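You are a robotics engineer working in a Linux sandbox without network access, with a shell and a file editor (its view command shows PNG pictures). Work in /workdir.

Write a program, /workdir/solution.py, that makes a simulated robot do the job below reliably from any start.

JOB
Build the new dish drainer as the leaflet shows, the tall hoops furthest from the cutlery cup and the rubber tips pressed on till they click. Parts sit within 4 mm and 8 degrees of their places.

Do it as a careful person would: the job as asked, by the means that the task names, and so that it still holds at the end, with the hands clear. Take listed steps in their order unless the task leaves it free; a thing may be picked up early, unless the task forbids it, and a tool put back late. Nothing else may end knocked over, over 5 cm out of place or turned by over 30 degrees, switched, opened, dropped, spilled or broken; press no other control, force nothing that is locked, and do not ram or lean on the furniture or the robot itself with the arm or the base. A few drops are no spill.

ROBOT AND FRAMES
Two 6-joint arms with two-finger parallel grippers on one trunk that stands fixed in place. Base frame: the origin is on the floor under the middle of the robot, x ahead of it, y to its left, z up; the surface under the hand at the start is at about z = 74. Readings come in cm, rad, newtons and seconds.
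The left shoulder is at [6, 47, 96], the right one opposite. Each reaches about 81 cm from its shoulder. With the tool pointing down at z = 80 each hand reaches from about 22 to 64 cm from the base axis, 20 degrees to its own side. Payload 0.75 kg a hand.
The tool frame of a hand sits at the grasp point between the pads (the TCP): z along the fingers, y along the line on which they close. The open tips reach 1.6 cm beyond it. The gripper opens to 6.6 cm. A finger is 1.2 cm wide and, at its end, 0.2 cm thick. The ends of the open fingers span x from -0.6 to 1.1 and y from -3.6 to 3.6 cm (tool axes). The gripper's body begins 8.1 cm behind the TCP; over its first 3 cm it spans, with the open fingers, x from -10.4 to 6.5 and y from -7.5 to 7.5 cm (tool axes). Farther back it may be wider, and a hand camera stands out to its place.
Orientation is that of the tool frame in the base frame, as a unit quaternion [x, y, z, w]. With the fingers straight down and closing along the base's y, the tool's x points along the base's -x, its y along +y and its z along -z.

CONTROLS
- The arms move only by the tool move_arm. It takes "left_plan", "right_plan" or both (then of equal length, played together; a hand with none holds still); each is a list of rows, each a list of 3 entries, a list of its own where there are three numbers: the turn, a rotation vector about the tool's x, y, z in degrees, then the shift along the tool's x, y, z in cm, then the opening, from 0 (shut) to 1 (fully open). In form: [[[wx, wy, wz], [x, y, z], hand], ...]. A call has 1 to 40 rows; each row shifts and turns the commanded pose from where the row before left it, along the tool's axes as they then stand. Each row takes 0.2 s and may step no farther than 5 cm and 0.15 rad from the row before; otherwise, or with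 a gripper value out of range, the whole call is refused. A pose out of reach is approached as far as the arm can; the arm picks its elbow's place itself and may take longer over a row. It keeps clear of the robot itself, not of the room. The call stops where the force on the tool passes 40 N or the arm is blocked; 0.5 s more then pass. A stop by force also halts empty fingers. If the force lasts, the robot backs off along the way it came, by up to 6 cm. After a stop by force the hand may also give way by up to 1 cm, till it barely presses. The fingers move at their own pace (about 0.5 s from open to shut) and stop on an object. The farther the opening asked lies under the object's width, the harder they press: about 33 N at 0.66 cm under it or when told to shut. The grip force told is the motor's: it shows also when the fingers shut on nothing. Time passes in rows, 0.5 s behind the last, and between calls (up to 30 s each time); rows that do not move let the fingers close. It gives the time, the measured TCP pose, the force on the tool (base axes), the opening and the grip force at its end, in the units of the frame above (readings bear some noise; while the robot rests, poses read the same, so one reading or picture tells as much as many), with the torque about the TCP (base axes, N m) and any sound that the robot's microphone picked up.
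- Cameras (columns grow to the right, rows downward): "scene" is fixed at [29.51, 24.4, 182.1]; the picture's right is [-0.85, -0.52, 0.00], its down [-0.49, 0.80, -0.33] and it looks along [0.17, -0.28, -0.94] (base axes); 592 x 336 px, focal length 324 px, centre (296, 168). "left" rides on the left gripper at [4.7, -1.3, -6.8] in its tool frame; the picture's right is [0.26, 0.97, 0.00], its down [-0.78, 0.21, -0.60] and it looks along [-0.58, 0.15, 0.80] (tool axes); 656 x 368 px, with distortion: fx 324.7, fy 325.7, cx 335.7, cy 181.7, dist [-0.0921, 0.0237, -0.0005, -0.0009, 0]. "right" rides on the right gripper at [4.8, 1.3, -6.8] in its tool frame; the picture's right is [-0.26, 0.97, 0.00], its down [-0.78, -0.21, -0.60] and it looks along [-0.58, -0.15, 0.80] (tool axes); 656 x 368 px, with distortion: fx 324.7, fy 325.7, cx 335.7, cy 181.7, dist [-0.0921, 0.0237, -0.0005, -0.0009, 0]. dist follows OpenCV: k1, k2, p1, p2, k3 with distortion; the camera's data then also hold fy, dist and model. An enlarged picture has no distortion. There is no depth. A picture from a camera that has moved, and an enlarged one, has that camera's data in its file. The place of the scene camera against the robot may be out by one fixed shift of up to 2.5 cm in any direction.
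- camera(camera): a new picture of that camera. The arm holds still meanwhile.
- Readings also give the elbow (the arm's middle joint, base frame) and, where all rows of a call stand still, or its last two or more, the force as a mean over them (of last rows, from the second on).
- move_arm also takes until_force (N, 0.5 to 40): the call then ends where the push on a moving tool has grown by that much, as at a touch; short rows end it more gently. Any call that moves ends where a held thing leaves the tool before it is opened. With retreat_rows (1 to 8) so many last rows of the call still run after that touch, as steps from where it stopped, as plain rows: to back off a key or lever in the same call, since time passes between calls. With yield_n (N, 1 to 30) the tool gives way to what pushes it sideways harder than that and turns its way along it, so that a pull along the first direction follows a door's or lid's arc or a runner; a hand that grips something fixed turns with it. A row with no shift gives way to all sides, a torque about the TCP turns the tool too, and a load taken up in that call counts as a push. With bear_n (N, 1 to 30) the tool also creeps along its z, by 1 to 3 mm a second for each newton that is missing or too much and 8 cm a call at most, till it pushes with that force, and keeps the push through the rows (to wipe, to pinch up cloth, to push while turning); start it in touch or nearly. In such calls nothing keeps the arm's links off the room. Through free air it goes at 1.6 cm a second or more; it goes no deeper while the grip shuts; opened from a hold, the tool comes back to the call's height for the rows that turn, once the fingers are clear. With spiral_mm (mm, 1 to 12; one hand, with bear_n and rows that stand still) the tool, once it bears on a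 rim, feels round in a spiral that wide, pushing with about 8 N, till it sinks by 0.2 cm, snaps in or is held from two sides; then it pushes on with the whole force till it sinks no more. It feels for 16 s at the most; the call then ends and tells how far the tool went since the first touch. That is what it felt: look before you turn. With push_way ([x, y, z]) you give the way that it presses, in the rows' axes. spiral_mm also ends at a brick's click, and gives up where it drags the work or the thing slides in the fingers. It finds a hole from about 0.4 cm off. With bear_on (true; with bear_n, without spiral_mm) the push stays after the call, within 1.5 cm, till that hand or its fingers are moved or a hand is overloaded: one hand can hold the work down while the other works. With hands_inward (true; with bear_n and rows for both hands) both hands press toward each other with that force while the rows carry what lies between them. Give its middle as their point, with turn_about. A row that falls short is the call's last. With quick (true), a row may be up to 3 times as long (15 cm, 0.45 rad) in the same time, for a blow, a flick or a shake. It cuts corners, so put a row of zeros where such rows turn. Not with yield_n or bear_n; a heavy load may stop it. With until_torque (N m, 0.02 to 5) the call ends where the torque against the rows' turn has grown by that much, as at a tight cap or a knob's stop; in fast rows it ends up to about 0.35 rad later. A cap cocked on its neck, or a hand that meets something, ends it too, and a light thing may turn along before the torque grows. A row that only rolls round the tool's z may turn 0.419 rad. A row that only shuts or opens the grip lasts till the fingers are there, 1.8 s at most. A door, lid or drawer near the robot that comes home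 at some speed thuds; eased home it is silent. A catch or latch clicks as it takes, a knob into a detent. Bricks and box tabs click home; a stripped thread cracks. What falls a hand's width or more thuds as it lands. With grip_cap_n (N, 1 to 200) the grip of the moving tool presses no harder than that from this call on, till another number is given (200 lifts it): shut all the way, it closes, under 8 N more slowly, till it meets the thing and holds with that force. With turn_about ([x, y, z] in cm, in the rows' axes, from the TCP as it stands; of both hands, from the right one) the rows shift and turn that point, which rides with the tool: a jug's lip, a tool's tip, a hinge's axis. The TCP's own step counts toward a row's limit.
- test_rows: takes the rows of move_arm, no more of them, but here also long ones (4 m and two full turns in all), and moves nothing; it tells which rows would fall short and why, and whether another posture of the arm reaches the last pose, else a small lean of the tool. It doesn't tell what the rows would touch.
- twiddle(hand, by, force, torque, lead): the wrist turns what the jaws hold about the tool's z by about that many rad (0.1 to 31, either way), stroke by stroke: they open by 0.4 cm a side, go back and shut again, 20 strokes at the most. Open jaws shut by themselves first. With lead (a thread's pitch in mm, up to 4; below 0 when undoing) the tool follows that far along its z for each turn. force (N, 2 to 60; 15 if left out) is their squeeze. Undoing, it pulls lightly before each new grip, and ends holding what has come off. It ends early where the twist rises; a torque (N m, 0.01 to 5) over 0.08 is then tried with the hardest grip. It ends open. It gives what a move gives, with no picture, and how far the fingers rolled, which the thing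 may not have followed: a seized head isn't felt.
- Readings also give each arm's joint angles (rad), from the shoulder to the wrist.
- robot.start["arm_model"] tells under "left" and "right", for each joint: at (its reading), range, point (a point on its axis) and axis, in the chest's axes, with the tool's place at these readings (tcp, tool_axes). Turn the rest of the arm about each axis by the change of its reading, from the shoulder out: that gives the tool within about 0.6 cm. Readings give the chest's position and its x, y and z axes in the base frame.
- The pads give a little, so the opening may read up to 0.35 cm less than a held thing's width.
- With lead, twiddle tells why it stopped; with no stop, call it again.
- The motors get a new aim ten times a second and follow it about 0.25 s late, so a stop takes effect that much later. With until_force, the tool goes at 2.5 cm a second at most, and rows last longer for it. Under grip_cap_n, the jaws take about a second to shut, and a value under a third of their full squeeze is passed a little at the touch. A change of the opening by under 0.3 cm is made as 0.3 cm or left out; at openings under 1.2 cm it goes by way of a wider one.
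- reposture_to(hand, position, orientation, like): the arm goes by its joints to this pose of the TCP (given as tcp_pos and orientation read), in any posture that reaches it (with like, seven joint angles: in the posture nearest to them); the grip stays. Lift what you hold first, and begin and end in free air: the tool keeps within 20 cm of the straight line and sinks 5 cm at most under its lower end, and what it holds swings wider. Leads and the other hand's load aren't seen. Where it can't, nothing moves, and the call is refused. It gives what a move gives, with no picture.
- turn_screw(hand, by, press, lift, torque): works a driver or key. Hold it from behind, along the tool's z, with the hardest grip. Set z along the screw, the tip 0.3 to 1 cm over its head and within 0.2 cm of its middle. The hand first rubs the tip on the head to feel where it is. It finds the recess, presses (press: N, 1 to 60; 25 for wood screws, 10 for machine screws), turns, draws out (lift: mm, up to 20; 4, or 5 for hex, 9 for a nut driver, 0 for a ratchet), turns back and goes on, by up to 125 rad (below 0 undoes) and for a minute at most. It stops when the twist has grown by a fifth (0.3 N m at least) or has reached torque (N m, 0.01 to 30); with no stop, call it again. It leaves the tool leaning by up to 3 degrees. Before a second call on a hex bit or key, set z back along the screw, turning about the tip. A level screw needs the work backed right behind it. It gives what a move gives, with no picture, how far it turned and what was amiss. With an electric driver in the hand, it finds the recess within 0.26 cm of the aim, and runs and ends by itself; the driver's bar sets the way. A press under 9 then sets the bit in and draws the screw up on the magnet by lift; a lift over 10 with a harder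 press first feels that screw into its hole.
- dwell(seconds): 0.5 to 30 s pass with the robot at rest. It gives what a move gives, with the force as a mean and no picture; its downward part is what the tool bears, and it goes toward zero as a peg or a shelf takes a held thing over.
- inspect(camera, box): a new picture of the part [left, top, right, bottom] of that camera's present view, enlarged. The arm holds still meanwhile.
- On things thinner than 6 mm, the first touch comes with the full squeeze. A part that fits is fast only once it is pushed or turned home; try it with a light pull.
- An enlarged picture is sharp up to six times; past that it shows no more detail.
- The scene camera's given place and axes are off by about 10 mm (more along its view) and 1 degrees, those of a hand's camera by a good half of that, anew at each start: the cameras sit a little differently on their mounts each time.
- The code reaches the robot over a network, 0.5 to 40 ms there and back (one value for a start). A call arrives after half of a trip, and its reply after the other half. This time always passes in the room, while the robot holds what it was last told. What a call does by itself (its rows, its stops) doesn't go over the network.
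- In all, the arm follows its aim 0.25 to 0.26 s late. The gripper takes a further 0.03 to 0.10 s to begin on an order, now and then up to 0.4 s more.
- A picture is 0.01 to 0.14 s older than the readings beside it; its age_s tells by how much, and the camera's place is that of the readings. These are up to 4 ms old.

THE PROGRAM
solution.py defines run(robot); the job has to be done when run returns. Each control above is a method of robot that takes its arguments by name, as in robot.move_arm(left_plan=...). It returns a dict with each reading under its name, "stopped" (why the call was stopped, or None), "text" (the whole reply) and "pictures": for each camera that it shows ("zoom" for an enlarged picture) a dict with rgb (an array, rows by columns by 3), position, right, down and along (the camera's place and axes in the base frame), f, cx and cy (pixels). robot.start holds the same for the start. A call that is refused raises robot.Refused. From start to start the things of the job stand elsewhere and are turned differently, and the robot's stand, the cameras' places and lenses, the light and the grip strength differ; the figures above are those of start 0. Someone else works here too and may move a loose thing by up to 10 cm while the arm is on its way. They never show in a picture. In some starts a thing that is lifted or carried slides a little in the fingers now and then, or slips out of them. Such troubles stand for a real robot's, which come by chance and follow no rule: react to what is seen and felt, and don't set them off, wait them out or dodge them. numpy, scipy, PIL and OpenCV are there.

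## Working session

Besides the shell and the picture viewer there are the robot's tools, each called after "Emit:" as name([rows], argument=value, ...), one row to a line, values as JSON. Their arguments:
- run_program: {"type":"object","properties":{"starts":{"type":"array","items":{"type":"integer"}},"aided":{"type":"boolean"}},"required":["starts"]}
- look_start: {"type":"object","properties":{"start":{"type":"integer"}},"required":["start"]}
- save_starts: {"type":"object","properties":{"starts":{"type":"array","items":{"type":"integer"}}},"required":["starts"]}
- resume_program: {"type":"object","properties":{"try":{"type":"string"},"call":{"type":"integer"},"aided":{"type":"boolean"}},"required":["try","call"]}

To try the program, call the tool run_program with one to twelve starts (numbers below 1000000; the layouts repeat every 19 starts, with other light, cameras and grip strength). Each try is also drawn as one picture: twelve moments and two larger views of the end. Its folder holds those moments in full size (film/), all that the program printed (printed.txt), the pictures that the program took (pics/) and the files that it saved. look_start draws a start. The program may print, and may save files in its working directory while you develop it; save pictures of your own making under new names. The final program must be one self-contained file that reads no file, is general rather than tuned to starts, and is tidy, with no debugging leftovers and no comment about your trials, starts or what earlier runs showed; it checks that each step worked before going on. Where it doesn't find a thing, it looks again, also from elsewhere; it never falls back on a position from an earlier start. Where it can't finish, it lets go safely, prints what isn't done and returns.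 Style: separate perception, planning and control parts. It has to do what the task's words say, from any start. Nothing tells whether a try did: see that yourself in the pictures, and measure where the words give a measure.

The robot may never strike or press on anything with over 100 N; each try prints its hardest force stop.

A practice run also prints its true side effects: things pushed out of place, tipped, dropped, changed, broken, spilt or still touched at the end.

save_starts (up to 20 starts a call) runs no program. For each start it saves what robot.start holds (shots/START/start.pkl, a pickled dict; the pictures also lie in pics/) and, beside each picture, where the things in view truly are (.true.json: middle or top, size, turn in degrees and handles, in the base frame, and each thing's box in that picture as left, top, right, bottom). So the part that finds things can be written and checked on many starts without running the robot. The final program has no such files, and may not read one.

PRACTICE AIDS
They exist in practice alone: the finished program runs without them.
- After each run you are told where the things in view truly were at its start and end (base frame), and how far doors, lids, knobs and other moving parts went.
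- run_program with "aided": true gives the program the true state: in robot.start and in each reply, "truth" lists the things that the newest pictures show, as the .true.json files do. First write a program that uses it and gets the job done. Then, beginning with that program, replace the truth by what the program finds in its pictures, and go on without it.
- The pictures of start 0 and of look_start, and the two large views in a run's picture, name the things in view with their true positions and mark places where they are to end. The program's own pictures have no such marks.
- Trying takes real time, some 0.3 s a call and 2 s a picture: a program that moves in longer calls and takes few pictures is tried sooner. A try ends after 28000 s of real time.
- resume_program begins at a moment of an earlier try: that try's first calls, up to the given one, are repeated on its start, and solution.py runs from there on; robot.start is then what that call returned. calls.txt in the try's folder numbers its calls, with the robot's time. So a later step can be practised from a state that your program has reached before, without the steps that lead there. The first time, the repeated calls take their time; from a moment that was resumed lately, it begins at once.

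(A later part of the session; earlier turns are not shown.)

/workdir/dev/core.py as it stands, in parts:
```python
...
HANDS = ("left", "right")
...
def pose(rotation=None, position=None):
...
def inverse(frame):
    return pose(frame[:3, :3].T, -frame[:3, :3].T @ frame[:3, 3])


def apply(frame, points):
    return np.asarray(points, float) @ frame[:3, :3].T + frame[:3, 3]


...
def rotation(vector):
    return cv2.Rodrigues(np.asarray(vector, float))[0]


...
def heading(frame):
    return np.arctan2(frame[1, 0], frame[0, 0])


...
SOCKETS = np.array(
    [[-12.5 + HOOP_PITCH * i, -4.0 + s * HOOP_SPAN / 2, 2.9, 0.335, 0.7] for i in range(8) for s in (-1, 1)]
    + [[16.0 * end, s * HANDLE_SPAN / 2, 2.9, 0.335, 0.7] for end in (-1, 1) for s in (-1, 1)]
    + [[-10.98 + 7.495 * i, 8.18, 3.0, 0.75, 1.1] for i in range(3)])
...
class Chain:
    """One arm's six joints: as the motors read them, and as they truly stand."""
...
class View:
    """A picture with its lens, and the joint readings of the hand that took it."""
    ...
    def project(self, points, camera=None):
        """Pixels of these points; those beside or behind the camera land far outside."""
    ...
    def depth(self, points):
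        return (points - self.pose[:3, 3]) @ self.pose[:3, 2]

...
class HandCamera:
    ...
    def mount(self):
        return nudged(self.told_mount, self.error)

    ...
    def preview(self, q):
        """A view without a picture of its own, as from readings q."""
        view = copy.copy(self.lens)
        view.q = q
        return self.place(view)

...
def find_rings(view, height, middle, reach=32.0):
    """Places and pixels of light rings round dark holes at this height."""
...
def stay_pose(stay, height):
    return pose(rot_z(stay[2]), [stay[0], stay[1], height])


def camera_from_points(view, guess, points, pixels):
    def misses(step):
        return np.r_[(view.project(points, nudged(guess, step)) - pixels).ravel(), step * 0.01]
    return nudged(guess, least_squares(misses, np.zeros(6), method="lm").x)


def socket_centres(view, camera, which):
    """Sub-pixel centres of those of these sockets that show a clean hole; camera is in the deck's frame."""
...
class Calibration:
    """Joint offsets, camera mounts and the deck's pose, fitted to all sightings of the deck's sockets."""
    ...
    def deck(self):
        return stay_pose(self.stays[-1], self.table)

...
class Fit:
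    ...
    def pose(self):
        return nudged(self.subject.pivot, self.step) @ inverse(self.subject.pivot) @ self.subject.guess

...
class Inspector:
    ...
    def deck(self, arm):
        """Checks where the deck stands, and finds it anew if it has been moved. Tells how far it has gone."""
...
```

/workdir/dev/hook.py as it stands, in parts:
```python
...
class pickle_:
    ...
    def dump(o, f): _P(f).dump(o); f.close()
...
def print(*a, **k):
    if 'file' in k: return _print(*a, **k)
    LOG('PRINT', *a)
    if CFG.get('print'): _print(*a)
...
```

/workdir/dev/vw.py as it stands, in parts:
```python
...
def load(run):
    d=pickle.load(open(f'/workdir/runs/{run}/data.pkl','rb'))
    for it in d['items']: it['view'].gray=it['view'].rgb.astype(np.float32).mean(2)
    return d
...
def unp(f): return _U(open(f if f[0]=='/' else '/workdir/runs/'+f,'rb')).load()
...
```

Emit:
run_program(starts=[1,7,9,15])

```text
start 1: the program ran to its end; ended at 725 s after 340 calls; force stops 0; side effects: none; picture: runs/027_start1/film.png
truly, at the start (base frame, cm): drainer deck middle [56.7, 0.9, 75.5], turned -87.0 degrees; tall plate hoop middle [62.3, 42.8, 79.3], turned -95.0 degrees; tall plate hoop middle [46.2, 35.6, 79.3], turned -95.0 degrees; tall plate hoop middle [61.6, 34.3, 79.3], turned -95.0 degrees; tall plate hoop middle [47.0, 44.2, 79.3], turned -95.0 degrees; low saucer hoop middle [61.9, 38.6, 77.6], turned -95.0 degrees; low saucer hoop middle [45.8, 31.4, 77.6], turned -95.0 degrees; low saucer hoop middle [61.2, 30.0, 77.6], turned -95.0 degrees; low saucer hoop middle [46.6, 39.9, 77.6], turned -95.0 degrees; beech drainer handle middle [60.8, 25.7, 77.4], turned -95.0 degrees; beech drainer handle middle [45.5, 27.1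, 77.4], turned -95.0 degrees; beech glass post middle [64.6, -24.5, 80.4], turned -90.0 degrees; beech glass post middle [64.6, -30.0, 80.4], turned -90.0 degrees; beech glass post middle [64.6, -35.5, 80.4], turned -90.0 degrees; black cutlery cup middle [52.3, -26.4, 78.4], turned -90.0 degrees; teal cutlery divider middle [57.7, -38.5, 79.3], turned -90.0 degrees
truly, at the end (base frame, cm): drainer deck middle [56.7, 0.9, 75.5], turned -87.0 degrees; tall plate hoop middle [62.3, 42.8, 79.3], turned -95.0 degrees; tall plate hoop middle [46.2, 35.6, 79.3], turned -95.0 degrees; tall plate hoop middle [61.6, 34.3, 79.3], turned -95.0 degrees; tall plate hoop middle [47.0, 44.2, 79.3], turned -95.0 degrees; low saucer hoop middle [61.9, 38.6, 77.6], turned -95.0 degrees; low saucer hoop middle [45.8, 31.4, 77.6], turned -95.0 degrees; low saucer hoop middle [61.2, 30.0, 77.6], turned -95.0 degrees; low saucer hoop middle [46.6, 39.9, 77.6], turned -95.0 degrees; beech drainer handle middle [60.8, 25.7, 77.4], turned -95.0 degrees; beech drainer handle middle [45.5, 27.1, 77.4], turned -95.0 degrees; beech glass post middle [64.6, -24.5, 80.4], turned -90.0 degrees; beech glass post middle [64.6, -30.0, 80.4], turned -90.0 degrees; beech glass post middle [64.6, -35.5, 80.4], turned -90.0 degrees; black cutlery cup middle [52.3, -26.4, 78.4], turned -90.0 degrees; teal cutlery divider middle [57.7, -38.5, 79.3], turned -90.0 degrees

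start 7: the program ran to its end; ended at 693 s after 341 calls; force stops 0; side effects: none; picture: runs/027_start7/film.png
truly, at the start (base frame, cm): drainer deck middle [52.5, 5.2, 75.5], turned -91.0 degrees; tall plate hoop middle [55.8, 50.2, 79.3], turned -88.0 degrees; tall plate hoop middle [40.8, 41.0, 79.3], turned -88.0 degrees; tall plate hoop middle [56.2, 41.6, 79.3], turned -88.0 degrees; tall plate hoop middle [40.4, 49.6, 79.3], turned -88.0 degrees; low saucer hoop middle [56.0, 45.9, 77.6], turned -88.0 degrees; low saucer hoop middle [40.9, 36.7, 77.6], turned -88.0 degrees; low saucer hoop middle [56.3, 37.4, 77.6], turned -88.0 degrees; low saucer hoop middle [40.6, 45.3, 77.6], turned -88.0 degrees; beech drainer handle middle [56.5, 33.1, 77.4], turned -88.0 degrees; beech drainer handle middle [41.1, 32.4, 77.4], turned -88.0 degrees; beech glass post middle [62.7, -18.9, 80.4], turned -92.0 degrees; beech glass post middle [62.5, -24.4, 80.4], turned -92.0 degrees; beech glass post middle [62.4, -29.9, 80.4], turned -92.0 degrees; black cutlery cup middle [50.3, -20.6, 78.4], turned -92.0 degrees; teal cutlery divider middle [55.5, -32.7, 79.3], turned -92.0 degrees
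truly, at the end (base frame, cm): drainer deck middle [52.5, 5.2, 75.5], turned -91.0 degrees; tall plate hoop middle [55.8, 50.2, 79.3], turned -88.0 degrees; tall plate hoop middle [40.8, 41.0, 79.3], turned -88.0 degrees; tall plate hoop middle [56.2, 41.6, 79.3], turned -88.0 degrees; low saucer hoop middle [56.0, 45.9, 77.6], turned -88.0 degrees; low saucer hoop middle [40.9, 36.7, 77.6], turned -88.0 degrees; low saucer hoop middle [56.3, 37.4, 77.6], turned -88.0 degrees; beech drainer handle middle [56.5, 33.1, 77.4], turned -88.0 degrees; beech drainer handle middle [41.1, 32.4, 77.4], turned -88.0 degrees; beech glass post middle [62.7, -18.9, 80.4], turned -92.0 degrees; beech glass post middle [62.5, -24.4, 80.4], turned -92.0 degrees; beech glass post middle [62.4, -29.9, 80.4], turned -92.0 degrees; black cutlery cup middle [50.3, -20.6, 78.4], turned -92.0 degrees; teal cutlery divider middle [55.5, -32.7, 79.3], turned -92.0 degrees; black sponge dish middle [46.5, -32.5, 75.7], turned -92.0 degrees; teal rubber tip middle [38.9, -18.3, 75.4], turned -92.0 degrees

start 9: the program ran to its end; ended at 714 s after 342 calls; force stops 0; side effects: none; picture: runs/027_start9/film.png
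truly, at the start (base frame, cm): drainer deck middle [53.5, -14.5, 75.5], turned -87.0 degrees; tall plate hoop middle [59.5, 28.4, 79.3], turned -91.0 degrees; tall plate hoop middle [43.9, 20.2, 79.3], turned -91.0 degrees; tall plate hoop middle [59.3, 19.8, 79.3], turned -91.0 degrees; tall plate hoop middle [44.1, 28.8, 79.3], turned -91.0 degrees; low saucer hoop middle [59.4, 24.1, 77.6], turned -91.0 degrees; low saucer hoop middle [43.8, 15.9, 77.6], turned -91.0 degrees; low saucer hoop middle [59.2, 15.5, 77.6], turned -91.0 degrees; low saucer hoop middle [44.0, 24.5, 77.6], turned -91.0 degrees; beech drainer handle middle [59.1, 11.2, 77.4], turned -91.0 degrees; beech drainer handle middle [43.7, 11.6, 77.4], turned -91.0 degrees; beech glass post middle [62.1, -38.8, 80.4], turned -90.0 degrees; beech glass post middle [62.1, -44.3, 80.4], turned -90.0 degrees; beech glass post middle [62.1, -49.8, 80.4], turned -90.0 degrees; black cutlery cup middle [49.8, -40.8, 78.4], turned -90.0 degrees; teal cutlery divider middle [55.3, -52.8, 79.3], turned -90.0 degrees
truly, at the end (base frame, cm): drainer deck middle [53.5, -14.5, 75.5], turned -87.0 degrees; tall plate hoop middle [59.5, 28.4, 79.3], turned -91.0 degrees; tall plate hoop middle [43.9, 20.2, 79.3], turned -91.0 degrees; tall plate hoop middle [59.3, 19.8, 79.3], turned -91.0 degrees; tall plate hoop middle [44.1, 28.8, 79.3], turned -91.0 degrees; low saucer hoop middle [59.4, 24.1, 77.6], turned -91.0 degrees; low saucer hoop middle [43.8, 15.9, 77.6], turned -91.0 degrees; low saucer hoop middle [59.2, 15.5, 77.6], turned -91.0 degrees; low saucer hoop middle [44.0, 24.5, 77.6], turned -91.0 degrees; beech drainer handle middle [59.1, 11.2, 77.4], turned -91.0 degrees; beech drainer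 handle middle [43.7, 11.6, 77.4], turned -91.0 degrees; beech glass post middle [62.1, -38.8, 80.4], turned -90.0 degrees; beech glass post middle [62.1, -44.3, 80.4], turned -90.0 degrees; beech glass post middle [62.1, -49.8, 80.4], turned -90.0 degrees; black cutlery cup middle [49.8, -40.8, 78.4], turned -90.0 degrees; teal cutlery divider middle [55.3, -52.8, 79.3], turned -90.0 degrees

start 15: the program ran to its end; ended at 750 s after 338 calls; force stops 0; side effects: none; picture: runs/027_start15/film.png
truly, at the start (base frame, cm): drainer deck middle [56.6, 1.1, 75.5], turned -91.0 degrees; tall plate hoop middle [61.2, 42.0, 79.3], turned -88.0 degrees; tall plate hoop middle [46.2, 32.8, 79.3], turned -88.0 degrees; tall plate hoop middle [61.6, 33.4, 79.3], turned -88.0 degrees; tall plate hoop middle [45.8, 41.4, 79.3], turned -88.0 degrees; low saucer hoop middle [61.4, 37.7, 77.6], turned -88.0 degrees; low saucer hoop middle [46.3, 28.5, 77.6], turned -88.0 degrees; low saucer hoop middle [61.7, 29.1, 77.6], turned -88.0 degrees; low saucer hoop middle [46.0, 37.1, 77.6], turned -88.0 degrees; beech drainer handle middle [61.9, 24.8, 77.4], turned -88.0 degrees; beech drainer handle middle [46.5, 24.2, 77.4], turned -88.0 degrees; beech glass post middle [69.0, -25.2, 80.4], turned -96.0 degrees; beech glass post middle [68.4, -30.7, 80.4], turned -96.0 degrees; beech glass post middle [67.9, -36.2, 80.4], turned -96.0 degrees; black cutlery cup middle [56.6, -25.9, 78.4], turned -96.0 degrees; teal cutlery divider middle [60.8, -38.4, 79.3], turned -96.0 degrees
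truly, at the end (base frame, cm): drainer deck middle [56.6, 1.1, 75.5], turned -91.0 degrees; tall plate hoop middle [61.2, 42.0, 79.3], turned -88.0 degrees; tall plate hoop middle [46.2, 32.8, 79.3], turned -88.0 degrees; tall plate hoop middle [61.6, 33.4, 79.3], turned -88.0 degrees; tall plate hoop middle [45.8, 41.4, 79.3], turned -88.0 degrees; low saucer hoop middle [61.4, 37.7, 77.6], turned -88.0 degrees; low saucer hoop middle [46.3, 28.5, 77.6], turned -88.0 degrees; low saucer hoop middle [61.7, 29.1, 77.6], turned -88.0 degrees; low saucer hoop middle [46.0, 37.1, 77.6], turned -88.0 degrees; beech drainer handle middle [61.9, 24.8, 77.4], turned -88.0 degrees; beech drainer handle middle [46.5, 24.2, 77.4], turned -88.0 degrees; beech glass post middle [69.0, -25.2, 80.4], turned -96.0 degrees; beech glass post middle [68.4, -30.7, 80.4], turned -96.0 degrees; beech glass post middle [67.9, -36.2, 80.4], turned -96.0 degrees; black cutlery cup middle [56.6, -25.9, 78.4], turned -96.0 degrees; teal cutlery divider middle [60.8, -38.4, 79.3], turned -96.0 degrees
```

```bash
cd /workdir/dev; cat > cal1.py <<'E'
from vw import *
import time
res={}
for st in (1,7,9,15):
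    d=unp(f'027_start{st}/cal.pkl'); job=d['job']; w=job.world; cal=d['cal']
    S=[]; t=time.time()
    for it in d['out']:
        arm=w.arms[it['hand']]
        v=arm.camera.preview(it['q']); v.rgb=it['rgb']; v.gray=v.rgb.astype(np.float32).mean(2)
        guess=inverse(w.deck)@v.pose
        cam=guess
        places,pixels=find_rings(v,w.table+2.9,w.deck[:3,3],22)
        if len(places)<5: continue
        mod=apply(w.deck,SOCKETS[:,:3])[:,:2]
        dist,ring=cKDTree(places).query(mod); ok=np.nonzero(dist<0.9)[0]
        if len(ok)<6 or np.ptp(SOCKETS[ok,1])<5: continue
        cam=camera_from_points(v,guess,SOCKETS[ok,:3],pixels[ring[ok]])
        s,c=socket_centres(v,cam,range(len(SOCKETS)))
        if len(s)<6 or np.ptp(SOCKETS[s,1])<5: continue
        cam=camera_from_points(v,cam,SOCKETS[s,:3],c)
        r=np.linalg.norm(v.project(SOCKETS[s,:3],cam)-c,axis=1)
        e=(v.project(SOCKETS[s,:3],guess)-c)*(v.depth(apply(w.deck,SOCKETS[s,:3]))/v.focal[0])[:,None]
        S.append(dict(hand=it['hand'],q=it['q'],qr=it['qr'],way=it['way'],aim=it['aim'],s=s,c=c,cam=cam,rms=np.sqrt((r**2).mean()),err=np.linalg.norm(e.mean(0))))
    print(st,len(d['out']),len(S),'fails',len(d['fails']),'deck',w.deck[:3,3],np.degrees(heading(w.deck)),'t',time.time()-t)
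    for h in HANDS:
        e=np.array([x['err'] for x in S if x['hand']==h]); print('  ',h,len(e),'err pct',np.percentile(e,[25,50,75,90,100]),'rms px',np.median([x['rms'] for x in S if x['hand']==h]))
    res[st]=dict(S=S,lens={h:(a.camera.lens.focal,a.camera.lens.centre,a.camera.lens.dist,a.camera.told_mount) for h,a in w.arms.items()},deck=w.deck,chain={h:a.chain for h,a in w.arms.items()},camerr={h:a.camera.error for h,a in w.arms.items()})
pickle.dump(res,open('cal27.pkl','wb'))
E
python3 cal1.py
```

```text
1 140 138 fails 3 deck [56.85  0.73 73.95] -87.2398618623792 t 12.194356441497803
   left 69 err pct [0.01 0.03 0.05 0.06 0.15] rms px 0.17519438156110412
   right 69 err pct [0.03 0.05 0.07 0.09 0.12] rms px 0.14555551189548602
7 140 138 fails 1 deck [52.28  5.57 73.89] -90.55131378659982 t 12.567139148712158
   left 69 err pct [0.02 0.04 0.05 0.07 0.1 ] rms px 0.1779666506621889
   right 69 err pct [0.02 0.03 0.04 0.05 0.07] rms px 0.15275893342262972
9 140 139 fails 2 deck [ 53.22 -14.38  74.13] -86.51797738957902 t 11.199934959411621
   left 70 err pct [0.01 0.02 0.03 0.03 0.06] rms px 0.1821903708090962
   right 69 err pct [0.02 0.03 0.04 0.06 0.07] rms px 0.1597816840080318
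15 140 138 fails 0 deck [57.44  1.44 73.96] -91.28068584324241 t 13.178324699401855
   left 69 err pct [0.03 0.04 0.06 0.09 0.16] rms px 0.1697909541637815
   right 69 err pct [0.03 0.05 0.07 0.09 0.13] rms px 0.15956576767212494
```

```bash
cd /workdir/dev; ls ../runs/026_start1/state | head -3; cat > t.py <<'E'
from vw import *
import glob
for st in (1,7,9,15):
    j=unp(sorted(glob.glob(f'/workdir/runs/026_start{st}/state/00_*'))[0]); w=j.world
    print(st,w.deck[:3,3],w.leaflet[:3,3],np.degrees([heading(w.deck),heading(w.leaflet)]))
    d=unp(f'027_start{st}/cal.pkl')
    for h in HANDS:
        print('  ',h,w.arms[h].chain.error/Chain.SPREAD,w.arms[h].camera.error/Calibration.MOUNT_SPREAD)
        a=d['job'].world.arms[h]
        print('  ',h,a.chain.error/Chain.SPREAD,a.camera.error/Calibration.MOUNT_SPREAD)
E
python3 t.py; cd ..; grep -n "= deck\|SEATED\|X " runs/026_start1/log.txt | cut -c1-150 | head -70
```

```text
00_96.pkl
01_136.pkl
02_216.pkl
1 [56.89  0.81 74.04] [56.84  0.9  74.04] [-87.27 -87.28]
   left [-0.27 -0.55 -0.18  0.36 -0.42  0.13 -0.01  0.72 -0.16 -0.07  0.51  0.18 -1.1  -0.23  0.42  0.68  2.23] [-0.16  0.04 -0.03  0.32  0.86  0.22]
   left [-0.19  0.38 -0.28  0.35 -0.31  0.17 -0.01  0.9   0.42 -0.13  0.37  0.16 -0.61 -0.43 -0.52  0.71  0.01] [-0.22 -0.06 -0.11  0.29  0.77  0.34]
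   right [-0.36  0.68  0.37  0.37  0.05 -0.19  0.01 -0.72  0.06 -0.69 -2.56 -0.01  1.05  0.19  0.4  -0.42 -0.25] [-0.77  0.03 -0.08  0.63 -0.31  0.33]
   right [-0.37  0.04  0.63  0.36 -0.02 -0.19  0.01 -0.9  -0.3  -0.6  -2.22 -0.28  0.61  0.66  0.44 -0.35 -0.59] [-0.68 -0.07 -0.18  0.75 -0.29  0.38]
7 [52.27  5.42 73.83] [52.27  5.42 73.83] [-90.65 -90.65]
   left [ 0.01  0.01  1.02 -0.34  0.89  0.44  0.06 -1.21  0.83  0.17  0.25 -0.51 -0.54 -0.57 -0.2   1.08 -0.14] [-0.52 -0.14 -0.18  0.11 -0.74 -0.91]
   left [-0.03 -0.31  0.74 -0.34  0.89  0.45  0.07 -1.08  0.59  0.2   0.15 -0.48 -0.29 -0.39  0.65  0.99 -0.07] [-0.49 -0.18 -0.22  0.13 -0.63 -1.06]
   right [ 1.03 -0.4  -0.26 -1.03 -0.13 -0.35 -0.06  1.21 -0.44 -0.72  1.07  0.    0.03 -0.16 -0.04  0.98  0.29] [ 0.65  0.66  0.5  -0.5  -0.37  0.39]
   right [ 1.07 -0.14 -0.38 -1.03 -0.12 -0.35 -0.07  1.08 -0.34 -0.52  0.97  1.1   0.44 -0.32  0.1   0.83  0.49] [ 0.58  0.67  0.51 -0.49 -0.45  0.47]
9 [ 53.34 -14.47  74.07] [ 53.34 -14.47  74.07] [-86.58 -86.58]
   left [-0.28 -0.41 -0.08  0.35  0.43 -0.48 -0.    1.29  0.43  0.55 -0.19  0.56  0.31  0.03 -0.14 -0.57  0.06] [-0.4  -0.37 -0.22  0.15  1.02  0.41]
   left [-0.31 -0.19  0.19  0.36  0.42 -0.48  0.    0.74  0.14 -0.38 -1.05 -0.67 -0.08  0.06  0.15  0.07 -0.1 ] [-0.46 -0.35 -0.22  0.17  1.05  0.25]
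   right [-0.29  0.28 -0.45  0.43  0.48 -0.27  0.   -1.29 -0.59 -0.13 -0.41  0.24 -0.15 -0.26 -0.06 -0.38 -0.13] [ 0.77  0.18 -0.03  0.95  0.09  0.33]
   right [-0.27 -0.43  0.05  0.44  0.49 -0.26 -0.   -0.74 -0.43 -0.52  0.01 -0.23 -0.32  0.04 -0.55 -0.74 -0.17] [ 0.76  0.11 -0.09  0.99  0.18  0.25]
15 [57.56  1.43 73.92] [57.56  1.43 73.92] [-91.28 -91.28]
   left [ 0.6   0.46  0.23 -0.8  -1.87  0.46 -0.07 -0.83 -0.06  0.82 -0.66 -0.41 -0.69 -0.24 -0.09  0.33 -1.18] [ 0.44  1.01  0.7  -0.12  0.34 -0.51]
   left [ 0.65  0.38 -0.22 -0.8  -1.87  0.47 -0.07 -0.81 -0.16  0.62 -0.9  -0.91 -0.91 -0.04  0.85  0.22 -1.18] [ 0.45  0.98  0.67 -0.12  0.46 -0.62]
   right [-0.56  0.26  0.39  0.59 -1.67 -0.87  0.07  0.83  0.23  0.71 -1.03  0.03 -0.66  0.25 -0.47  0.89  0.18] [-0.27 -0.22 -0.28 -0.12 -0.96 -0.92]
   right [-0.5   0.39  0.63  0.59 -1.71 -0.86  0.07  0.81  0.25  1.21 -1.64 -0.76 -0.52  0.41 -0.58  1.22  0.63] [-0.23 -0.13 -0.21 -0.18 -0.89 -1.01]
26: 112  254   = deck right -> 0.05 
34: 136  289  SEATED handle [-0.03 -0.    0.13] lean 0.5 turn -0.2
54: 171  366   = deck left -> 0.30 
62: 187  396  X insert the handle did not go in 
68: 192  402   = deck left -> 0.13 
76: 216  447  SEATED handle [ 0.02 -0.29 -0.17] lean 1.1 turn -0.2
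88: 237  476   = deck right -> 0.35 
96: 267  535  SEATED tall hoop [-0.03 -0.23  0.09] lean 3.6 turn 0.0
110: 289  585   = deck right -> 0.04 
113: 296  603  X insert the tall hoop has slid in the fingers 
128: 326  675   = deck left -> 0.36 
131: 332  686  X insert the tall hoop has slid in the fingers 
145: 361  739   = deck right -> 0.30 
148: 368  751  X insert the tall hoop has slid in the fingers 
154: 373  763   = deck right -> 0.08 
163: 408  813  SEATED tall hoop [-0.06 -0.17 -0.2 ] lean 1.5 turn -0.1
175: 420  836   = deck right -> 0.08 
183: 449  876  X insert the tall hoop did not go in 
190: 456  893   = deck right -> 0.06 
198: 482  947  SEATED tall hoop [ 0.07 -0.05  0.03] lean 0.1 turn 0.0
210: 494  970   = deck right -> 0.04 
218: 519 1014  SEATED tall hoop [ 0.05 -0.04  0.03] lean 0.1 turn -0.0
230: 532 1043   = deck right -> 0.03 
238: 551 1074  SEATED low hoop [ 0.   -0.06  0.04] lean 0.4 turn 0.1
250: 569 1109   = deck right -> 0.03 
258: 604 1169  SEATED low hoop [ 0.14 -0.22  0.06] lean 1.8 turn -0.2
278: 639 1242   = deck left -> 0.22 
286: 672 1289  SEATED low hoop [ 0.18 -0.22 -0.17] lean 0.2 turn 0.2
306: 704 1366   = deck left -> 0.04 
314: 733 1402  X insert the low hoop did not go in 
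322: 749 1433   = deck left -> 0.19 
330: 771 1468  SEATED low hoop [ 0.15 -0.09  0.  ] lean 0.8 turn -0.2
350: 808 1533   = deck right -> 0.27 
358: 826 1568  SEATED post [ 0.07 -0.07  0.04] lean 0.2 
377: 861 1636   = deck right -> 0.03 
386: 887 1678  SEATED post [ 0.15 -0.03 -0.05] lean 0.3 
398: 907 1713   = deck left -> 0.34 
406: 936 1761  X insert the post did not go in 
414: 955 1796   = deck left -> 0.28 
420: 981 1837  X insert the post did not go in 
428: 992 1854   = deck left -> 0.24 
434:1014 1887  X insert the post did not go in 
442:1032 1916   = deck left -> 0.28 
450:1060 1968  SEATED post [-0.   -0.16 -0.19] lean 0.2 
487:1131 2094  SEATED post [ 0.16 -0.07 -0.05] lean 0.4 
488:1131 2094  SEATED tip [-0.07  0.02  0.19] lean 0.2 
524:1205 2221  SEATED post [ 0.05 -0.18  0.04] lean 0.1 
525:1205 2221  SEATED tip [ 0.03  0.05 -0.01] lean 0.9 
538:1230 2273   X in_hand the tip is not where it was 
539:1230 2273  X insert the tip is not where it was 
547:1242 2298    = deck left -> 0.12 
550:1255 2325  SEATED post [ 0.1  -0.12 -0.12] lean 0.4 
551:1255 2325  X choose no way was found to bring the tip to its place 
```

```bash
cd /workdir/dev; cat > cal2.py <<'E'
from vw import *
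R=pickle.load(open('cal27.pkl','rb'))
TRUE={1:(56.7,0.9,-87),7:(52.5,5.2,-91),9:(53.5,-14.5,-87),15:(56.6,1.1,-91)}
def rots(ax,a):
    c,s=np.cos(a),np.sin(a); T=np.tile(np.eye(4),(len(a),1,1)); i,j=[(1,2),(2,0),(0,1)][ax]
    T[:,i,i]=c;T[:,j,j]=c;T[:,i,j]=-s;T[:,j,i]=s; return T
def tr(v): return pose(None,v)
def small(p): return pose(rotation(p[:3]),p[3:])
GROUPS=dict(off=np.radians([2,.5,.5,5,1.5,5]),base=np.array([.005,.005,1e-6,.2,.2,.2]),length=np.array([.1,.1]),sag=np.array([1e-6,.005,.005,.005,.005,1e-6]),mount=np.r_[np.radians([.6]*3),[.5]*3],
  links=np.tile([.004,.004,.004,.05,.05,.05],5),way=np.full(6,.003),lash=np.full(6,.003),harm=np.full(12,.005),harm2=np.full(12,.003),gain=np.full(6,.005),lens=np.array([2,2,2,2,.005,.005]),wide=np.array([.02,.02,1e-6,.5,.5,.5]))
def cams(ch,mount,D,P):
    q=D['q']+P['off']+P['sag']*D['load']+P['way']*D['way']+P['lash']*np.tanh(D['load']/.05)+P['gain']*(D['q']-D['q'].mean(0))
    q=q+P['harm'][:6]*np.sin(D['q'])+P['harm'][6:]*np.cos(D['q'])+P['harm2'][:6]*np.sin(2*D['q'])+P['harm2'][6:]*np.cos(2*D['q'])
    s=ch.side; L=P['links'].reshape(5,6)
    T=tr(ch.shoulder)@small(P['base']+P['wide'])@rots(2,s*q[:,0])@small(L[0])@rots(1,q[:,1]+ch.crank)@tr([0,0,ch.upper+P['length'][0]])@small(L[1])@rots(1,q[:,2]-ch.crank)@small(L[2])@rots(2,s*q[:,3])@tr([0,0,ch.fore+P['length'][1]])@small(L[3])@rots(1,q[:,4])@small(L[4])@rots(2,s*q[:,5])@tr([0,0,ch.hand])
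    return T@mount@small(P['mount'])
def data(st,h):
    S=[x for x in R[st]['S'] if x['hand']==h]; ch=R[st]['chain'][h]
    return dict(q=np.array([x['q'] for x in S]),way=np.array([x['way'] for x in S]),load=np.array([ch.load(x['q']) for x in S]),idx=np.concatenate([[k]*len(x['s']) for k,x in enumerate(S)]),pts=np.vstack([SOCKETS[x['s'],:3] for x in S]),c=np.vstack([x['c'] for x in S]))
def fit(st,use,show=False,truth=False):
    Ds={h:data(st,h) for h in HANDS}; n=sum(len(GROUPS[g]) for g in use); deck0=R[st]['deck']
    def unpack(x):
        P={g:np.zeros(len(v)) for g,v in GROUPS.items()}; k=0
        for g in use: P[g]=x[k:k+len(GROUPS[g])]*GROUPS[g]; k+=len(GROUPS[g])
        return P
    def res(x):
        deck=stay_pose([deck0[0,3]+x[-4],deck0[1,3]+x[-3],heading(deck0)+x[-2]*.02],74+x[-1]*.3); out=[]
        for k,h in enumerate(HANDS):
            P=unpack(x[k*n:k*n+n]); D=Ds[h]; f,c,dist,mount=R[st]['lens'][h]
            C=cams(R[st]['chain'][h],mount,D,P)[D['idx']]; p=apply(deck,D['pts'])
            loc=np.einsum('ni,nij->nj',p-C[:,:3,3],C[:,:3,:3]); v=View.__new__(View); v.focal=f+P['lens'][:2]; v.centre=c+P['lens'][2:4]; v.dist=dist+np.r_[P['lens'][4:],0,0,0]
            out.append((v.project(loc,np.eye(4))-D['c']).ravel()/.5)
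        pri=[x[-1]]+([(deck[0,3]-TRUE[st][0])/.03,(deck[1,3]-TRUE[st][1])/.03,(np.degrees(heading(deck))-TRUE[st][2])/.3,x[-1]*10] if truth else [])
        res.deck=deck; res.rms=[np.sqrt((o**2).mean()*2)*.5 for o in out]
        return np.concatenate(out+[x[:-4],pri])
    r=least_squares(res,np.zeros(2*n+4),method='lm',xtol=1e-5,ftol=1e-5); res(r.x)
    if show:
        for k,h in enumerate(HANDS):
            P=unpack(r.x[k*n:k*n+n]); print('  ',h,{g:(P[g]/GROUPS[g]).round(1).tolist() for g in use})
    return res.rms,res.deck[:3,3]-[*TRUE[st][:2],74],2*r.cost
if __name__=='__main__':
    B=['off','base','length','sag','mount']
    for extra in [[],['wide'],['links'],['way'],['lash'],['harm'],['harm2'],['gain'],['lens']]:
        print(extra,*['%s %s %.0f |'%(np.round(a,2),b,c) for st in TRUE for a,b,c in [fit(st,B+extra)]],flush=True)
E
time python3 cal2.py
```

```text
[] [0.51 0.46] [ 0.07 -0.18 -0.05] 2067 | [0.39 0.35] [-0.32  0.25 -0.01] 1262 | [0.31 0.29] [-0.23  0.08  0.05] 790 | [0.46 0.42] [0.86 0.42 0.01] 1783 |
['wide'] [0.51 0.46] [ 0.07 -0.14 -0.02] 2052 | [0.39 0.35] [-0.32  0.17 -0.  ] 1247 | [0.31 0.29] [-0.23  0.07  0.02] 788 | [0.46 0.42] [0.86 0.51 0.01] 1779 |
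['links'] [0.49 0.43] [ 0.11 -0.1  -0.07] 1874 | [0.36 0.33] [-0.3   0.32  0.01] 1069 | [0.3  0.28] [-0.22  0.1   0.02] 734 | [0.34 0.37] [0.87 0.4  0.08] 1153 |
['way'] [0.48 0.45] [ 0.07 -0.18 -0.04] 1908 | [0.39 0.35] [-0.31  0.24 -0.01] 1222 | [0.31 0.28] [-0.23  0.06  0.04] 763 | [0.45 0.41] [0.86 0.4  0.01] 1717 |
['lash'] [0.51 0.46] [ 0.07 -0.18 -0.05] 2058 | [0.39 0.35] [-0.32  0.26 -0.01] 1258 | [0.31 0.28] [-0.23  0.08  0.05] 785 | [0.45 0.41] [0.86 0.4  0.01] 1723 |
['harm'] [0.5  0.44] [ 0.11 -0.11 -0.05] 1932 | [0.37 0.34] [-0.34  0.35 -0.02] 1152 | [0.3  0.28] [-0.24  0.06  0.03] 751 | [0.45 0.37] [0.81 0.04 0.01] 1571 |
['harm2'] [0.5  0.43] [ 0.09 -0.12 -0.07] 1896 | [0.37 0.34] [-0.36  0.28 -0.02] 1143 | [0.3  0.28] [-0.25 -0.01  0.04] 744 | [0.44 0.37] [0.84 0.08 0.02] 1545 |
['gain'] [0.51 0.45] [ 0.11 -0.27 -0.07] 2006 | [0.39 0.35] [-0.34  0.34  0.01] 1222 | [0.31 0.28] [-0.21  0.05  0.02] 776 | [0.46 0.41] [0.75 0.12 0.07] 1719 |
['lens'] [0.51 0.46] [ 0.07 -0.14 -0.05] 2050 | [0.39 0.35] [-0.31  0.26 -0.  ] 1247 | [0.31 0.28] [-0.23  0.08  0.04] 783 | [0.46 0.42] [0.85 0.41 0.01] 1767 |
real	0m21.429s
user	0m21.628s
sys	0m0.380s
```

```bash
cd /workdir/dev; cat > t.py <<'E'
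from cal2 import *
B=['off','base','length','sag','mount']
for st in TRUE: print(st,fit(st,B,True,True))
for st in TRUE: print(st,fit(st,B+['links'],True,True))
E
python3 t.py | cut -c1-420
```

```text
   left {'off': [-0.2, -1.3, -0.4, 0.3, -0.3, 0.2], 'base': [1.4, 2.2, -0.0, -0.9, 0.7, 0.6], 'length': [-0.7, -0.8], 'sag': [0.0, -0.3, 0.1, 0.0, 0.0, 0.0], 'mount': [-0.2, 0.0, -0.0, 0.2, 0.8, 0.2]}
   right {'off': [-0.3, 0.6, 1.9, 0.4, -0.0, -0.2], 'base': [-0.4, -2.8, -0.0, 0.2, -0.2, -0.0], 'length': [-0.8, -0.1], 'sag': [0.0, 0.5, -2.1, 0.0, 0.5, 0.0], 'mount': [-0.8, 0.1, -0.1, 0.7, -0.3, 0.2]}
1 ([np.float64(0.5129978743451028), np.float64(0.45781219593954053)], array([ 0., -0., -0.]), np.float64(2068.583424294409))
   left {'off': [0.1, 0.0, 1.0, -0.4, 1.0, 0.5], 'base': [0.8, 1.1, -0.0, 2.3, -2.0, 0.4], 'length': [0.1, -1.6], 'sag': [0.0, -0.9, -0.8, -0.4, -0.3, 0.0], 'mount': [-0.7, -0.2, -0.2, 0.1, -0.5, -1.4]}
   right {'off': [0.9, -1.1, -0.3, -1.0, -0.1, -0.4], 'base': [-2.0, 2.0, -0.0, 0.4, 1.3, -0.2], 'length': [0.0, -0.5], 'sag': [0.0, -0.4, -0.2, 0.1, 0.1, 0.0], 'mount': [0.5, 0.6, 0.5, -0.5, -0.3, 0.2]}
7 ([np.float64(0.3935814947626659), np.float64(0.35293980366927996)], array([-0.01,  0.  , -0.  ]), np.float64(1269.0057855144687))
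   left {'off': [-0.3, -0.7, 0.5, 0.4, 0.4, -0.5], 'base': [-0.3, -1.0, 0.0, 1.5, 0.7, -0.1], 'length': [-0.7, 0.5], 'sag': [0.0, 0.5, -0.2, 0.3, 0.2, 0.0], 'mount': [-0.5, -0.3, -0.2, 0.2, 1.0, 0.3]}
   right {'off': [-0.3, 0.3, -0.3, 0.4, 0.5, -0.3], 'base': [-0.1, -0.1, -0.0, 0.9, -0.8, -0.4], 'length': [-0.1, -0.6], 'sag': [0.0, -0.3, -0.3, -0.0, 0.1, 0.0], 'mount': [0.7, 0.2, -0.0, 1.0, 0.0, 0.4]}
9 ([np.float64(0.3146622521560659), np.float64(0.2855468357104548)], array([-0.01,  0.  ,  0.  ]), np.float64(795.383610101385))
   left {'off': [0.7, -0.5, 1.4, -0.8, -1.9, 0.5], 'base': [1.0, -0.8, -0.0, -3.4, -2.0, -0.7], 'length': [-0.5, -0.6], 'sag': [0.0, 0.3, -1.2, -0.2, -0.5, 0.0], 'mount': [0.4, 1.0, 0.7, -0.2, 0.5, -0.7]}
   right {'off': [-0.6, 1.9, -0.4, 0.6, -1.6, -0.9], 'base': [0.1, -0.6, 0.0, -4.7, -0.3, 0.5], 'length': [0.3, -1.9], 'sag': [0.0, -1.1, -0.7, 0.1, 0.0, 0.0], 'mount': [-0.4, -0.2, -0.3, -0.1, -0.8, -1.2]}
15 ([np.float64(0.4606395753147387), np.float64(0.4200366770395095)], array([0.04, 0.01, 0.  ]), np.float64(1822.7531684484286))
   left {'off': [-0.3, -1.6, 0.1, 0.4, -0.3, 0.2], 'base': [1.9, 2.3, 0.0, -0.9, 0.2, 0.0], 'length': [-0.6, -0.6], 'sag': [0.0, -0.1, -0.5, -0.2, 0.0, 0.0], 'mount': [-0.3, 0.0, -0.0, 0.2, 0.8, 0.2], 'links': [-0.5, -0.7, 0.0, 0.3, -0.2, 0.0, 0.1, 0.0, -0.1, -0.3, -0.2, -0.3, -0.4, 0.0, -0.0, -0.4, -0.2, -0.3, 0.5, -0.0, -0.0, -0.6, 0.6, -0.3, -0.4, -0.0, -0.0, 0.3, 0.6, -0.0]}
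   right {'off': [-0.3, 1.3, 0.8, 0.4, -0.0, -0.2], 'base': [-0.8, -3.1, 0.0, -0.2, -0.0, 0.7], 'length': [-0.5, -0.3], 'sag': [0.0, -0.0, -1.7, 0.0, 0.5, 0.0], 'mount': [-0.8, 0.1, -0.1, 0.7, -0.3, 0.3], 'links': [-0.3, 0.6, -0.0, -0.7, -0.5, 0.2, -0.0, 0.4, 0.3, 0.1, -0.5, -0.3, -0.1, 0.4, 0.0, 1.6, -0.5, -0.2, 0.1, -0.0, 0.0, 0.3, -0.6, -0.2, -0.2, -0.0, -0.0, -0.6, -0.6, 0.0]}
1 ([np.float64(0.49288651223451074), np.float64(0.4273345551260514)], array([ 0., -0., -0.]), np.float64(1875.5210564412273))
   left {'off': [0.3, -0.1, 0.6, -0.4, 0.9, 0.5], 'base': [1.1, 0.9, -0.0, 2.4, -2.1, 0.2], 'length': [0.4, -0.7], 'sag': [0.0, -0.8, -0.6, -0.3, -0.2, 0.0], 'mount': [-0.7, -0.2, -0.2, 0.1, -0.5, -1.4], 'links': [-0.1, -0.0, -0.0, -1.6, 1.0, 0.1, -0.5, 0.3, 0.3, -0.1, 1.0, 0.2, -0.6, 0.3, 0.0, -0.1, 1.0, -0.4, 0.3, 0.1, 0.0, -0.5, 0.2, -0.4, 0.1, 0.1, -0.0, 0.6, 0.2, -0.1]}
   right {'off': [1.0, -0.7, -0.3, -1.1, -0.1, -0.4], 'base': [-1.5, 1.9, -0.0, 0.2, 1.0, -0.4], 'length': [0.1, -0.2], 'sag': [0.0, -0.3, 0.1, 0.2, -0.1, 0.0], 'mount': [0.5, 0.6, 0.5, -0.5, -0.3, 0.2], 'links': [0.2, -0.3, 0.1, 0.7, 0.2, -0.1, 0.2, -0.1, 0.0, -0.1, 0.1, 0.0, 0.6, -0.1, -0.0, -1.4, 0.1, -0.1, 0.1, -0.0, -0.0, 0.8, 0.2, -0.1, -0.1, -0.0, -0.0, -0.5, 0.2, 0.0]}
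7 ([np.float64(0.3557181882607561), np.float64(0.3288708508212811)], array([-0.01,  0.  ,  0.  ]), np.float64(1075.4676513136444))
   left {'off': [-0.3, -0.2, 0.2, 0.4, 0.4, -0.5], 'base': [-0.1, -1.2, -0.0, 1.5, 0.4, 0.4], 'length': [-0.6, 0.0], 'sag': [0.0, 0.3, -0.2, 0.4, 0.2, 0.0], 'mount': [-0.5, -0.3, -0.2, 0.1, 1.0, 0.3], 'links': [-0.1, -0.1, 0.0, 0.1, -0.4, 0.1, 0.4, 0.1, -0.2, -0.1, -0.4, -0.3, 0.0, 0.1, -0.0, 1.2, -0.4, 0.0, 0.3, 0.1, -0.0, -0.1, 0.5, 0.0, 0.1, 0.1, 0.0, 0.4, 0.5, -0.0]}
   right {'off': [-0.4, 0.3, -0.2, 0.4, 0.5, -0.3], 'base': [0.0, -0.2, -0.0, 0.8, -0.8, -0.6], 'length': [-0.0, -0.3], 'sag': [0.0, -0.3, -0.4, 0.1, 0.0, 0.0], 'mount': [0.7, 0.2, -0.0, 1.0, 0.1, 0.3], 'links': [-0.1, 0.2, -0.0, -0.6, 0.2, -0.1, -0.2, -0.1, 0.2, 0.1, 0.2, -0.0, -0.2, -0.1, 0.0, -1.0, 0.2, -0.2, -0.0, 0.1, 0.0, 0.6, 0.2, -0.2, 0.0, 0.1, -0.0, -0.2, 0.2, 0.0]}
9 ([np.float64(0.2985552472019623), np.float64(0.27850548133825437)], array([-0.01,  0.  ,  0.  ]), np.float64(738.3804778318882))
   left {'off': [0.8, -0.5, 0.6, -0.8, -1.8, 0.5], 'base': [1.7, -0.8, -0.0, -3.5, -2.1, -0.7], 'length': [-0.2, -0.4], 'sag': [0.0, 0.3, -0.8, -0.4, -0.4, 0.0], 'mount': [0.5, 1.0, 0.7, -0.2, 0.5, -0.7], 'links': [0.4, -0.2, -0.1, -0.4, 1.5, -0.2, -0.4, 0.3, 0.6, -0.2, 1.5, -0.1, 0.5, 0.3, 0.0, 0.7, 1.5, -0.2, 0.0, -0.3, 0.0, -0.4, 0.1, -0.2, 0.4, -0.3, -0.0, 0.3, 0.1, -0.1]}
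   right {'off': [-0.4, 1.2, -0.2, 0.6, -1.6, -0.9], 'base': [0.6, -0.4, -0.0, -4.7, -0.2, -0.2], 'length': [0.6, -0.9], 'sag': [0.0, -0.8, -0.2, 0.2, -0.1, 0.0], 'mount': [-0.3, -0.2, -0.3, -0.1, -0.7, -1.2], 'links': [-0.1, 0.5, -0.0, -0.9, -0.8, -0.0, 0.7, -0.1, -0.1, 0.3, -0.8, 0.3, 1.1, -0.1, 0.0, -2.3, -0.8, -0.5, -0.3, -0.2, 0.0, 0.1, 0.7, -0.4, 0.3, -0.2, -0.0, 0.7, 0.7, -0.1]}
15 ([np.float64(0.33625458271098907), np.float64(0.3657614036571046)], array([0.04, 0.01, 0.  ]), np.float64(1194.3163580933135))
```

```bash
cd /workdir; cat ln.sh; sed -n '/==== seat 13/,$p' runs/026_start1/log.txt | cut -c1-170 | head -110
```

```text
#!/bin/bash
# ln.sh run from to : log lines by call number
awk -v a=$2 -v b=$3 '$1>=a && $1<=b' /workdir/runs/$1/log.txt | grep -v "= settle" | sed 's/  */ /g' | cut -c1-${4:-180}
1060 1968  ==== seat 13 tip real 1049
1060 1968  = choose seat tip -> tip[40.65 -35.42 74.37 h41 l0.2] plan 4.7 r(0.1,0.0,1.7 p10 l0 c0.0) rest r(0.1,0.0,1.7 p10 l0 c0.0) 
1060 1968  > pick tip[40.65 -35.42 74.37 h41 l0.2] r(0.1,0.0,1.7 p10 l0 c0.0)
1064 1976   = glance tip[40.78 -35.45 74.36 h11 l0.2] -> True fit q1.00 n22 v1 d0.065 step [ 0.1 -0.1 -0. ] [-0.12 -0.05 -0.01] 091_glance
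1065 1977   = settle 0.10 -> 0.10 
1066 1978   = settle 0.12 -> 0.05 
1067 1980   gripped right 1.56
1069 1983  = choose seat tip -> tip[40.89 -35.40 78.48 h11 l0.2] plan 4.9 r(0.1,-0.0,1.6 p10 l0 c0.0) rest r(0.1,-0.0,1.6 p10 l0 c0.1) 
1069 1983  > set_down tip[40.89 -35.40 78.48 h11 l0.2] r(0.1,-0.0,1.6 p10 l0 c0.1)
1070 1988   = park left ->  
1079 2010    = measure left ->  fit q0.87 n67 v4 d0.084 step [ 0.6 -0.   0.2] [-0.    0.01 -0.  ] 092_measure
1079 2010   = in_hand tip[41.56 -0.07 77.68 h-102 l5.3] ->  
1086 2024    = measure left ->  fit q0.76 n41 v2 d0.065 step [ 0.4 -0.1  0. ] [-0.04 -0.07 -0.16] 093_measure
1086 2024   = at_rest tip[41.32 0.29 73.88 h-103 l0.4] ->  
1086 2024  = choose seat tip -> tip[41.32 0.29 73.88 h-103 l0.4] plan 2.7 l(0.4,0.0,1.5 p50 l0 c1.6) insert l(0.4,0.0,1.5 p50 l0 c0.3) 
1086 2024  > pick tip[41.32 0.29 73.88 h-103 l0.4] l(0.4,0.0,1.5 p50 l0 c1.6)
1089 2029   = park right ->  
1092 2032   = glance tip[41.41 0.28 73.99 h-178 l0.5] -> True fit q0.97 n31 v1 d0.073 step [ 0.  -0.1  0.1] [-0.14 -0.02 -0.01] 094_glance
1095 2035   = settle 0.10 -> 0.05 
1096 2037   = settle 0.12 -> 0.08 
1097 2038   gripped left 1.56
1098 2040  = choose seat tip -> tip[41.44 0.15 76.49 h-178 l0.4] plan 0.9 l(0.3,0.1,1.5 p49 l0 c0.0) insert l(0.3,0.1,1.5 p49 l0 c0.1) 
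1098 2040  > insert tip[41.44 0.15 76.49 h-178 l0.4] seat tip l(0.3,0.1,1.5 p49 l0 c0.1)
1104 2055    = measure right ->  fit q1.78 n146 v2 d0.053 step [ 0.1 -0.1  0. ] [ 0.08  0.08 -0.09] 095_measure
1104 2055   = at_rest post[65.02 4.70 75.39 h-43 l0.4] ->  
1112 2069    = measure right ->  fit q0.68 n22 v4 d0.160 step [ 0.  -0.1 -0. ] [-0.2  -0.03 -0.21] 096_measure
1112 2069   = in_hand tip[65.05 4.26 93.20 h153 l0.5] ->  
1122 2082   = _line_up tip[64.97 4.70 87.62 h152 l0.5] -> 0.04 
1123 2083   = _lower tip[65.05 4.57 87.46 h152 l0.6] -> True 
1124 2084    bear 6 off [ 0.1  -0.01  0.6 ] F [-2.2, 1.5, 10.5] turn 0.6
1125 2085    !! move_arm None heard: snap 
1125 2085    bear 10 off [0.05 0.07 0.18] F [5.3, -4.1, 14.7] turn 0.3
1126 2087    bear 0 off [ 0.09 -0.08  0.04] F [7.6, -5.2, 2.7] turn 0.4
1126 2087   = _press tip[65.11 4.65 86.62 h152 l0.7] -> True 
1131 2094    = measure right ->  fit q1.00 n64 v2 d0.062 step [-0.1  0.1 -0. ] [0.04 0.06 0.19] 097_measure
1131 2094   = at_rest tip[64.90 4.63 86.58 h152 l0.5] ->  
1131 2094  SEATED post [ 0.16 -0.07 -0.05] lean 0.4 
1131 2094  SEATED tip [-0.07  0.02  0.19] lean 0.2 
1131 2094  ==== seat 14 tip real 1134
1131 2094  = choose seat tip -> tip[40.74 -29.88 74.41 h57 l0.1] plan 4.3 r(0.1,0.0,1.7 p10 l0 c0.0) rest r(0.1,0.0,1.7 p10 l0 c0.0) 
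1131 2094  > pick tip[40.74 -29.88 74.41 h57 l0.1] r(0.1,0.0,1.7 p10 l0 c0.0)
1135 2101   = glance tip[40.84 -29.91 74.40 h12 l0.1] -> True fit q1.00 n23 v1 d0.064 step [ 0.1 -0.1  0. ] [-0.08 -0.05 -0.01] 098_glance
1136 2103   = settle 0.10 -> 0.09 
1137 2105   = settle 0.12 -> 0.06 
1138 2106   gripped right 1.56
1140 2109  = choose seat tip -> tip[40.79 -29.91 78.78 h12 l0.1] plan 4.5 r(0.1,-0.0,1.5 p9 l0 c0.0) rest r(0.1,-0.0,1.5 p9 l0 c0.3) 
1140 2109  > set_down tip[40.79 -29.91 78.78 h12 l0.1] r(0.1,-0.0,1.5 p9 l0 c0.3)
1141 2112   = park left ->  
1151 2134    = measure left ->  fit q0.53 n53 v4 d0.098 step [-0.2 -0.   0.1] [-0.    0.02  0.  ] 099_measure
1151 2134   = in_hand tip[41.48 0.34 77.65 h-103 l1.0] ->  
1159 2151    = measure left ->  fit q1.00 n44 v2 d0.063 step [ 1.2  0.1 -0. ] [ 0.05 -0.3  -0.05] 100_measure
1159 2151   = at_rest tip[41.08 0.25 73.99 h-103 l1.2] ->  
1159 2151  = choose seat tip -> tip[41.08 0.25 73.99 h-103 l1.2] plan 1.5 l(0.4,0.0,1.6 p40 l0 c0.7) insert l(0.4,0.0,1.6 p40 l0 c0.1) 
1159 2151  > pick tip[41.08 0.25 73.99 h-103 l1.2] l(0.4,0.0,1.6 p40 l0 c0.7)
1161 2155   = park right ->  
1164 2159   = glance tip[41.23 0.29 74.12 h168 l1.5] -> True fit q1.00 n31 v1 d0.071 step [-0.  -0.2 -0. ] [-0.18  0.06 -0.01] 101_glance
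1169 2163   = settle 0.10 -> 0.10 
1170 2165   = settle 0.12 -> 0.12 
1171 2166   gripped left 1.54
1172 2168  = choose seat tip -> tip[41.22 0.37 76.53 h168 l1.5] plan 0.9 l(0.3,-0.0,1.5 p39 l0 c0.0) insert l(0.3,-0.0,1.5 p39 l0 c0.2) 
1172 2168  > insert tip[41.22 0.37 76.53 h168 l1.5] seat tip l(0.3,-0.0,1.5 p39 l0 c0.2)
1178 2181    = measure right ->  fit q1.72 n145 v2 d0.059 step [0.3 0.  0. ] [ 0.09 -0.13  0.09] 102_measure
1178 2181   = at_rest post[64.56 12.06 75.48 h-58 l0.1] ->  
1187 2195    = measure right ->  fit q0.76 n38 v4 d0.116 step [ 0.1  0.3 -0.1] [-0.02  0.02 -0.02] 103_measure
1187 2195   = in_hand tip[64.82 11.75 93.12 h151 l3.2] ->  
1197 2206   = _line_up tip[64.52 12.03 88.08 h153 l0.0] -> 0.03 
1198 2207   = _lower tip[64.79 11.88 87.78 h152 l1.1] -> True 
1199 2208    !! move_arm None heard: snap 
1199 2208    bear 6 off [ 0.12 -0.11  0.47] F [-3.3, 1.2, 13.1] turn 0.8
1200 2210    bear 0 off [ 0.02 -0.03  0.03] F [-10.3, 6.1, 3.1] turn 0.1
1200 2210   = _press tip[64.71 11.89 86.99 h152 l0.8] -> True 
1205 2221    = measure right ->  fit q0.76 n54 v2 d0.059 step [0.5 0.7 0. ] [ 0.01 -0.04 -0.01] 104_measure
1205 2221   = at_rest tip[64.55 12.08 86.47 h152 l0.8] ->  
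1205 2221  SEATED post [ 0.05 -0.18  0.04] lean 0.1 
1205 2221  SEATED tip [ 0.03  0.05 -0.01] lean 0.9 
1205 2221  ==== seat 15 tip real 1223
1205 2221  = choose seat tip -> tip[40.82 -24.37 74.44 h-49 l0.2] plan 1.0 r(0.2,0.0,1.3 p50 l0 c0.0) insert r(0.2,0.0,1.3 p50 l0 c0.2) 
1205 2221  > pick tip[40.82 -24.37 74.44 h-49 l0.2] r(0.2,0.0,1.3 p50 l0 c0.0)
1209 2226   = glance tip[40.83 -24.35 74.41 h101 l0.2] -> True fit q1.00 n22 v1 d0.079 step [ 0.  0. -0.] [0.03 0.02 0.01] 105_glance
1211 2228   = settle 0.10 -> 0.03 
1212 2230   = settle 0.12 -> 0.07 
1213 2231   gripped right 1.56
1214 2233  = choose seat tip -> tip[40.91 -24.33 76.86 h101 l0.5] plan 1.0 r(0.1,0.1,1.3 p50 l0 c0.0) insert r(0.1,0.1,1.3 p50 l0 c0.3) 
1214 2233  > insert tip[40.91 -24.33 76.86 h101 l0.5] seat tip r(0.1,0.1,1.3 p50 l0 c0.3)
1220 2252    = measure left ->  fit q1.61 n148 v2 d0.047 step [ 0.3  0.2 -0. ] [-0.13  0.01  0.06] 106_measure
1220 2252   = at_rest post[65.29 -2.86 75.32 h-163 l0.4] ->  
1230 2273    = measure left ->  fit q0.00 n0 v2 dinf step [0. 0. 0.] [0. 0. 0.] 107_measure
1230 2273   X in_hand the tip is not where it was 
1230 2273  X insert the tip is not where it was 
1230 2273  PRINT Looking again, as the tip is not where it was.
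1230 2273  > recover tip[65.17 -2.79 92.34 h-147 l0.4] True
1239 2293    find tip 0 of 1 108_find
1239 2293   = near_hand tip[65.31 -2.80 93.26 h-147 l1.1] -> False 
1239 2293   > find_anew tip[65.31 -2.80 93.26 h-147 l1.1]
1240 2295    !! move_arm None heard: thud 
1242 2298     = measure left 0.80 1 ->  fit q0.68 n68 v1 d0.064 step [-0.  -0.   0.2] [-0.05  0.02  0.  ] 109_measure
1242 2298    = deck left -> 0.12 
1242 2298    > survey 
1255 2325     find tip 1 of 1 [63.51 2.37 76.91 h24 l150.8] 110_find
1255 2325  SEATED post [ 0.1  -0.12 -0.12] lean 0.4 
1255 2325  X choose no way was found to bring the tip to its place 
1255 2325  PRINT Gave up: no way was found to bring the tip to its place. Not put in: tip (1), sponge dish (1), cup (1), divider (1)
1256 2329  = park left ->  
1257 2333  = park right ->  
1257 2333  END real 1296 cpu 113
```

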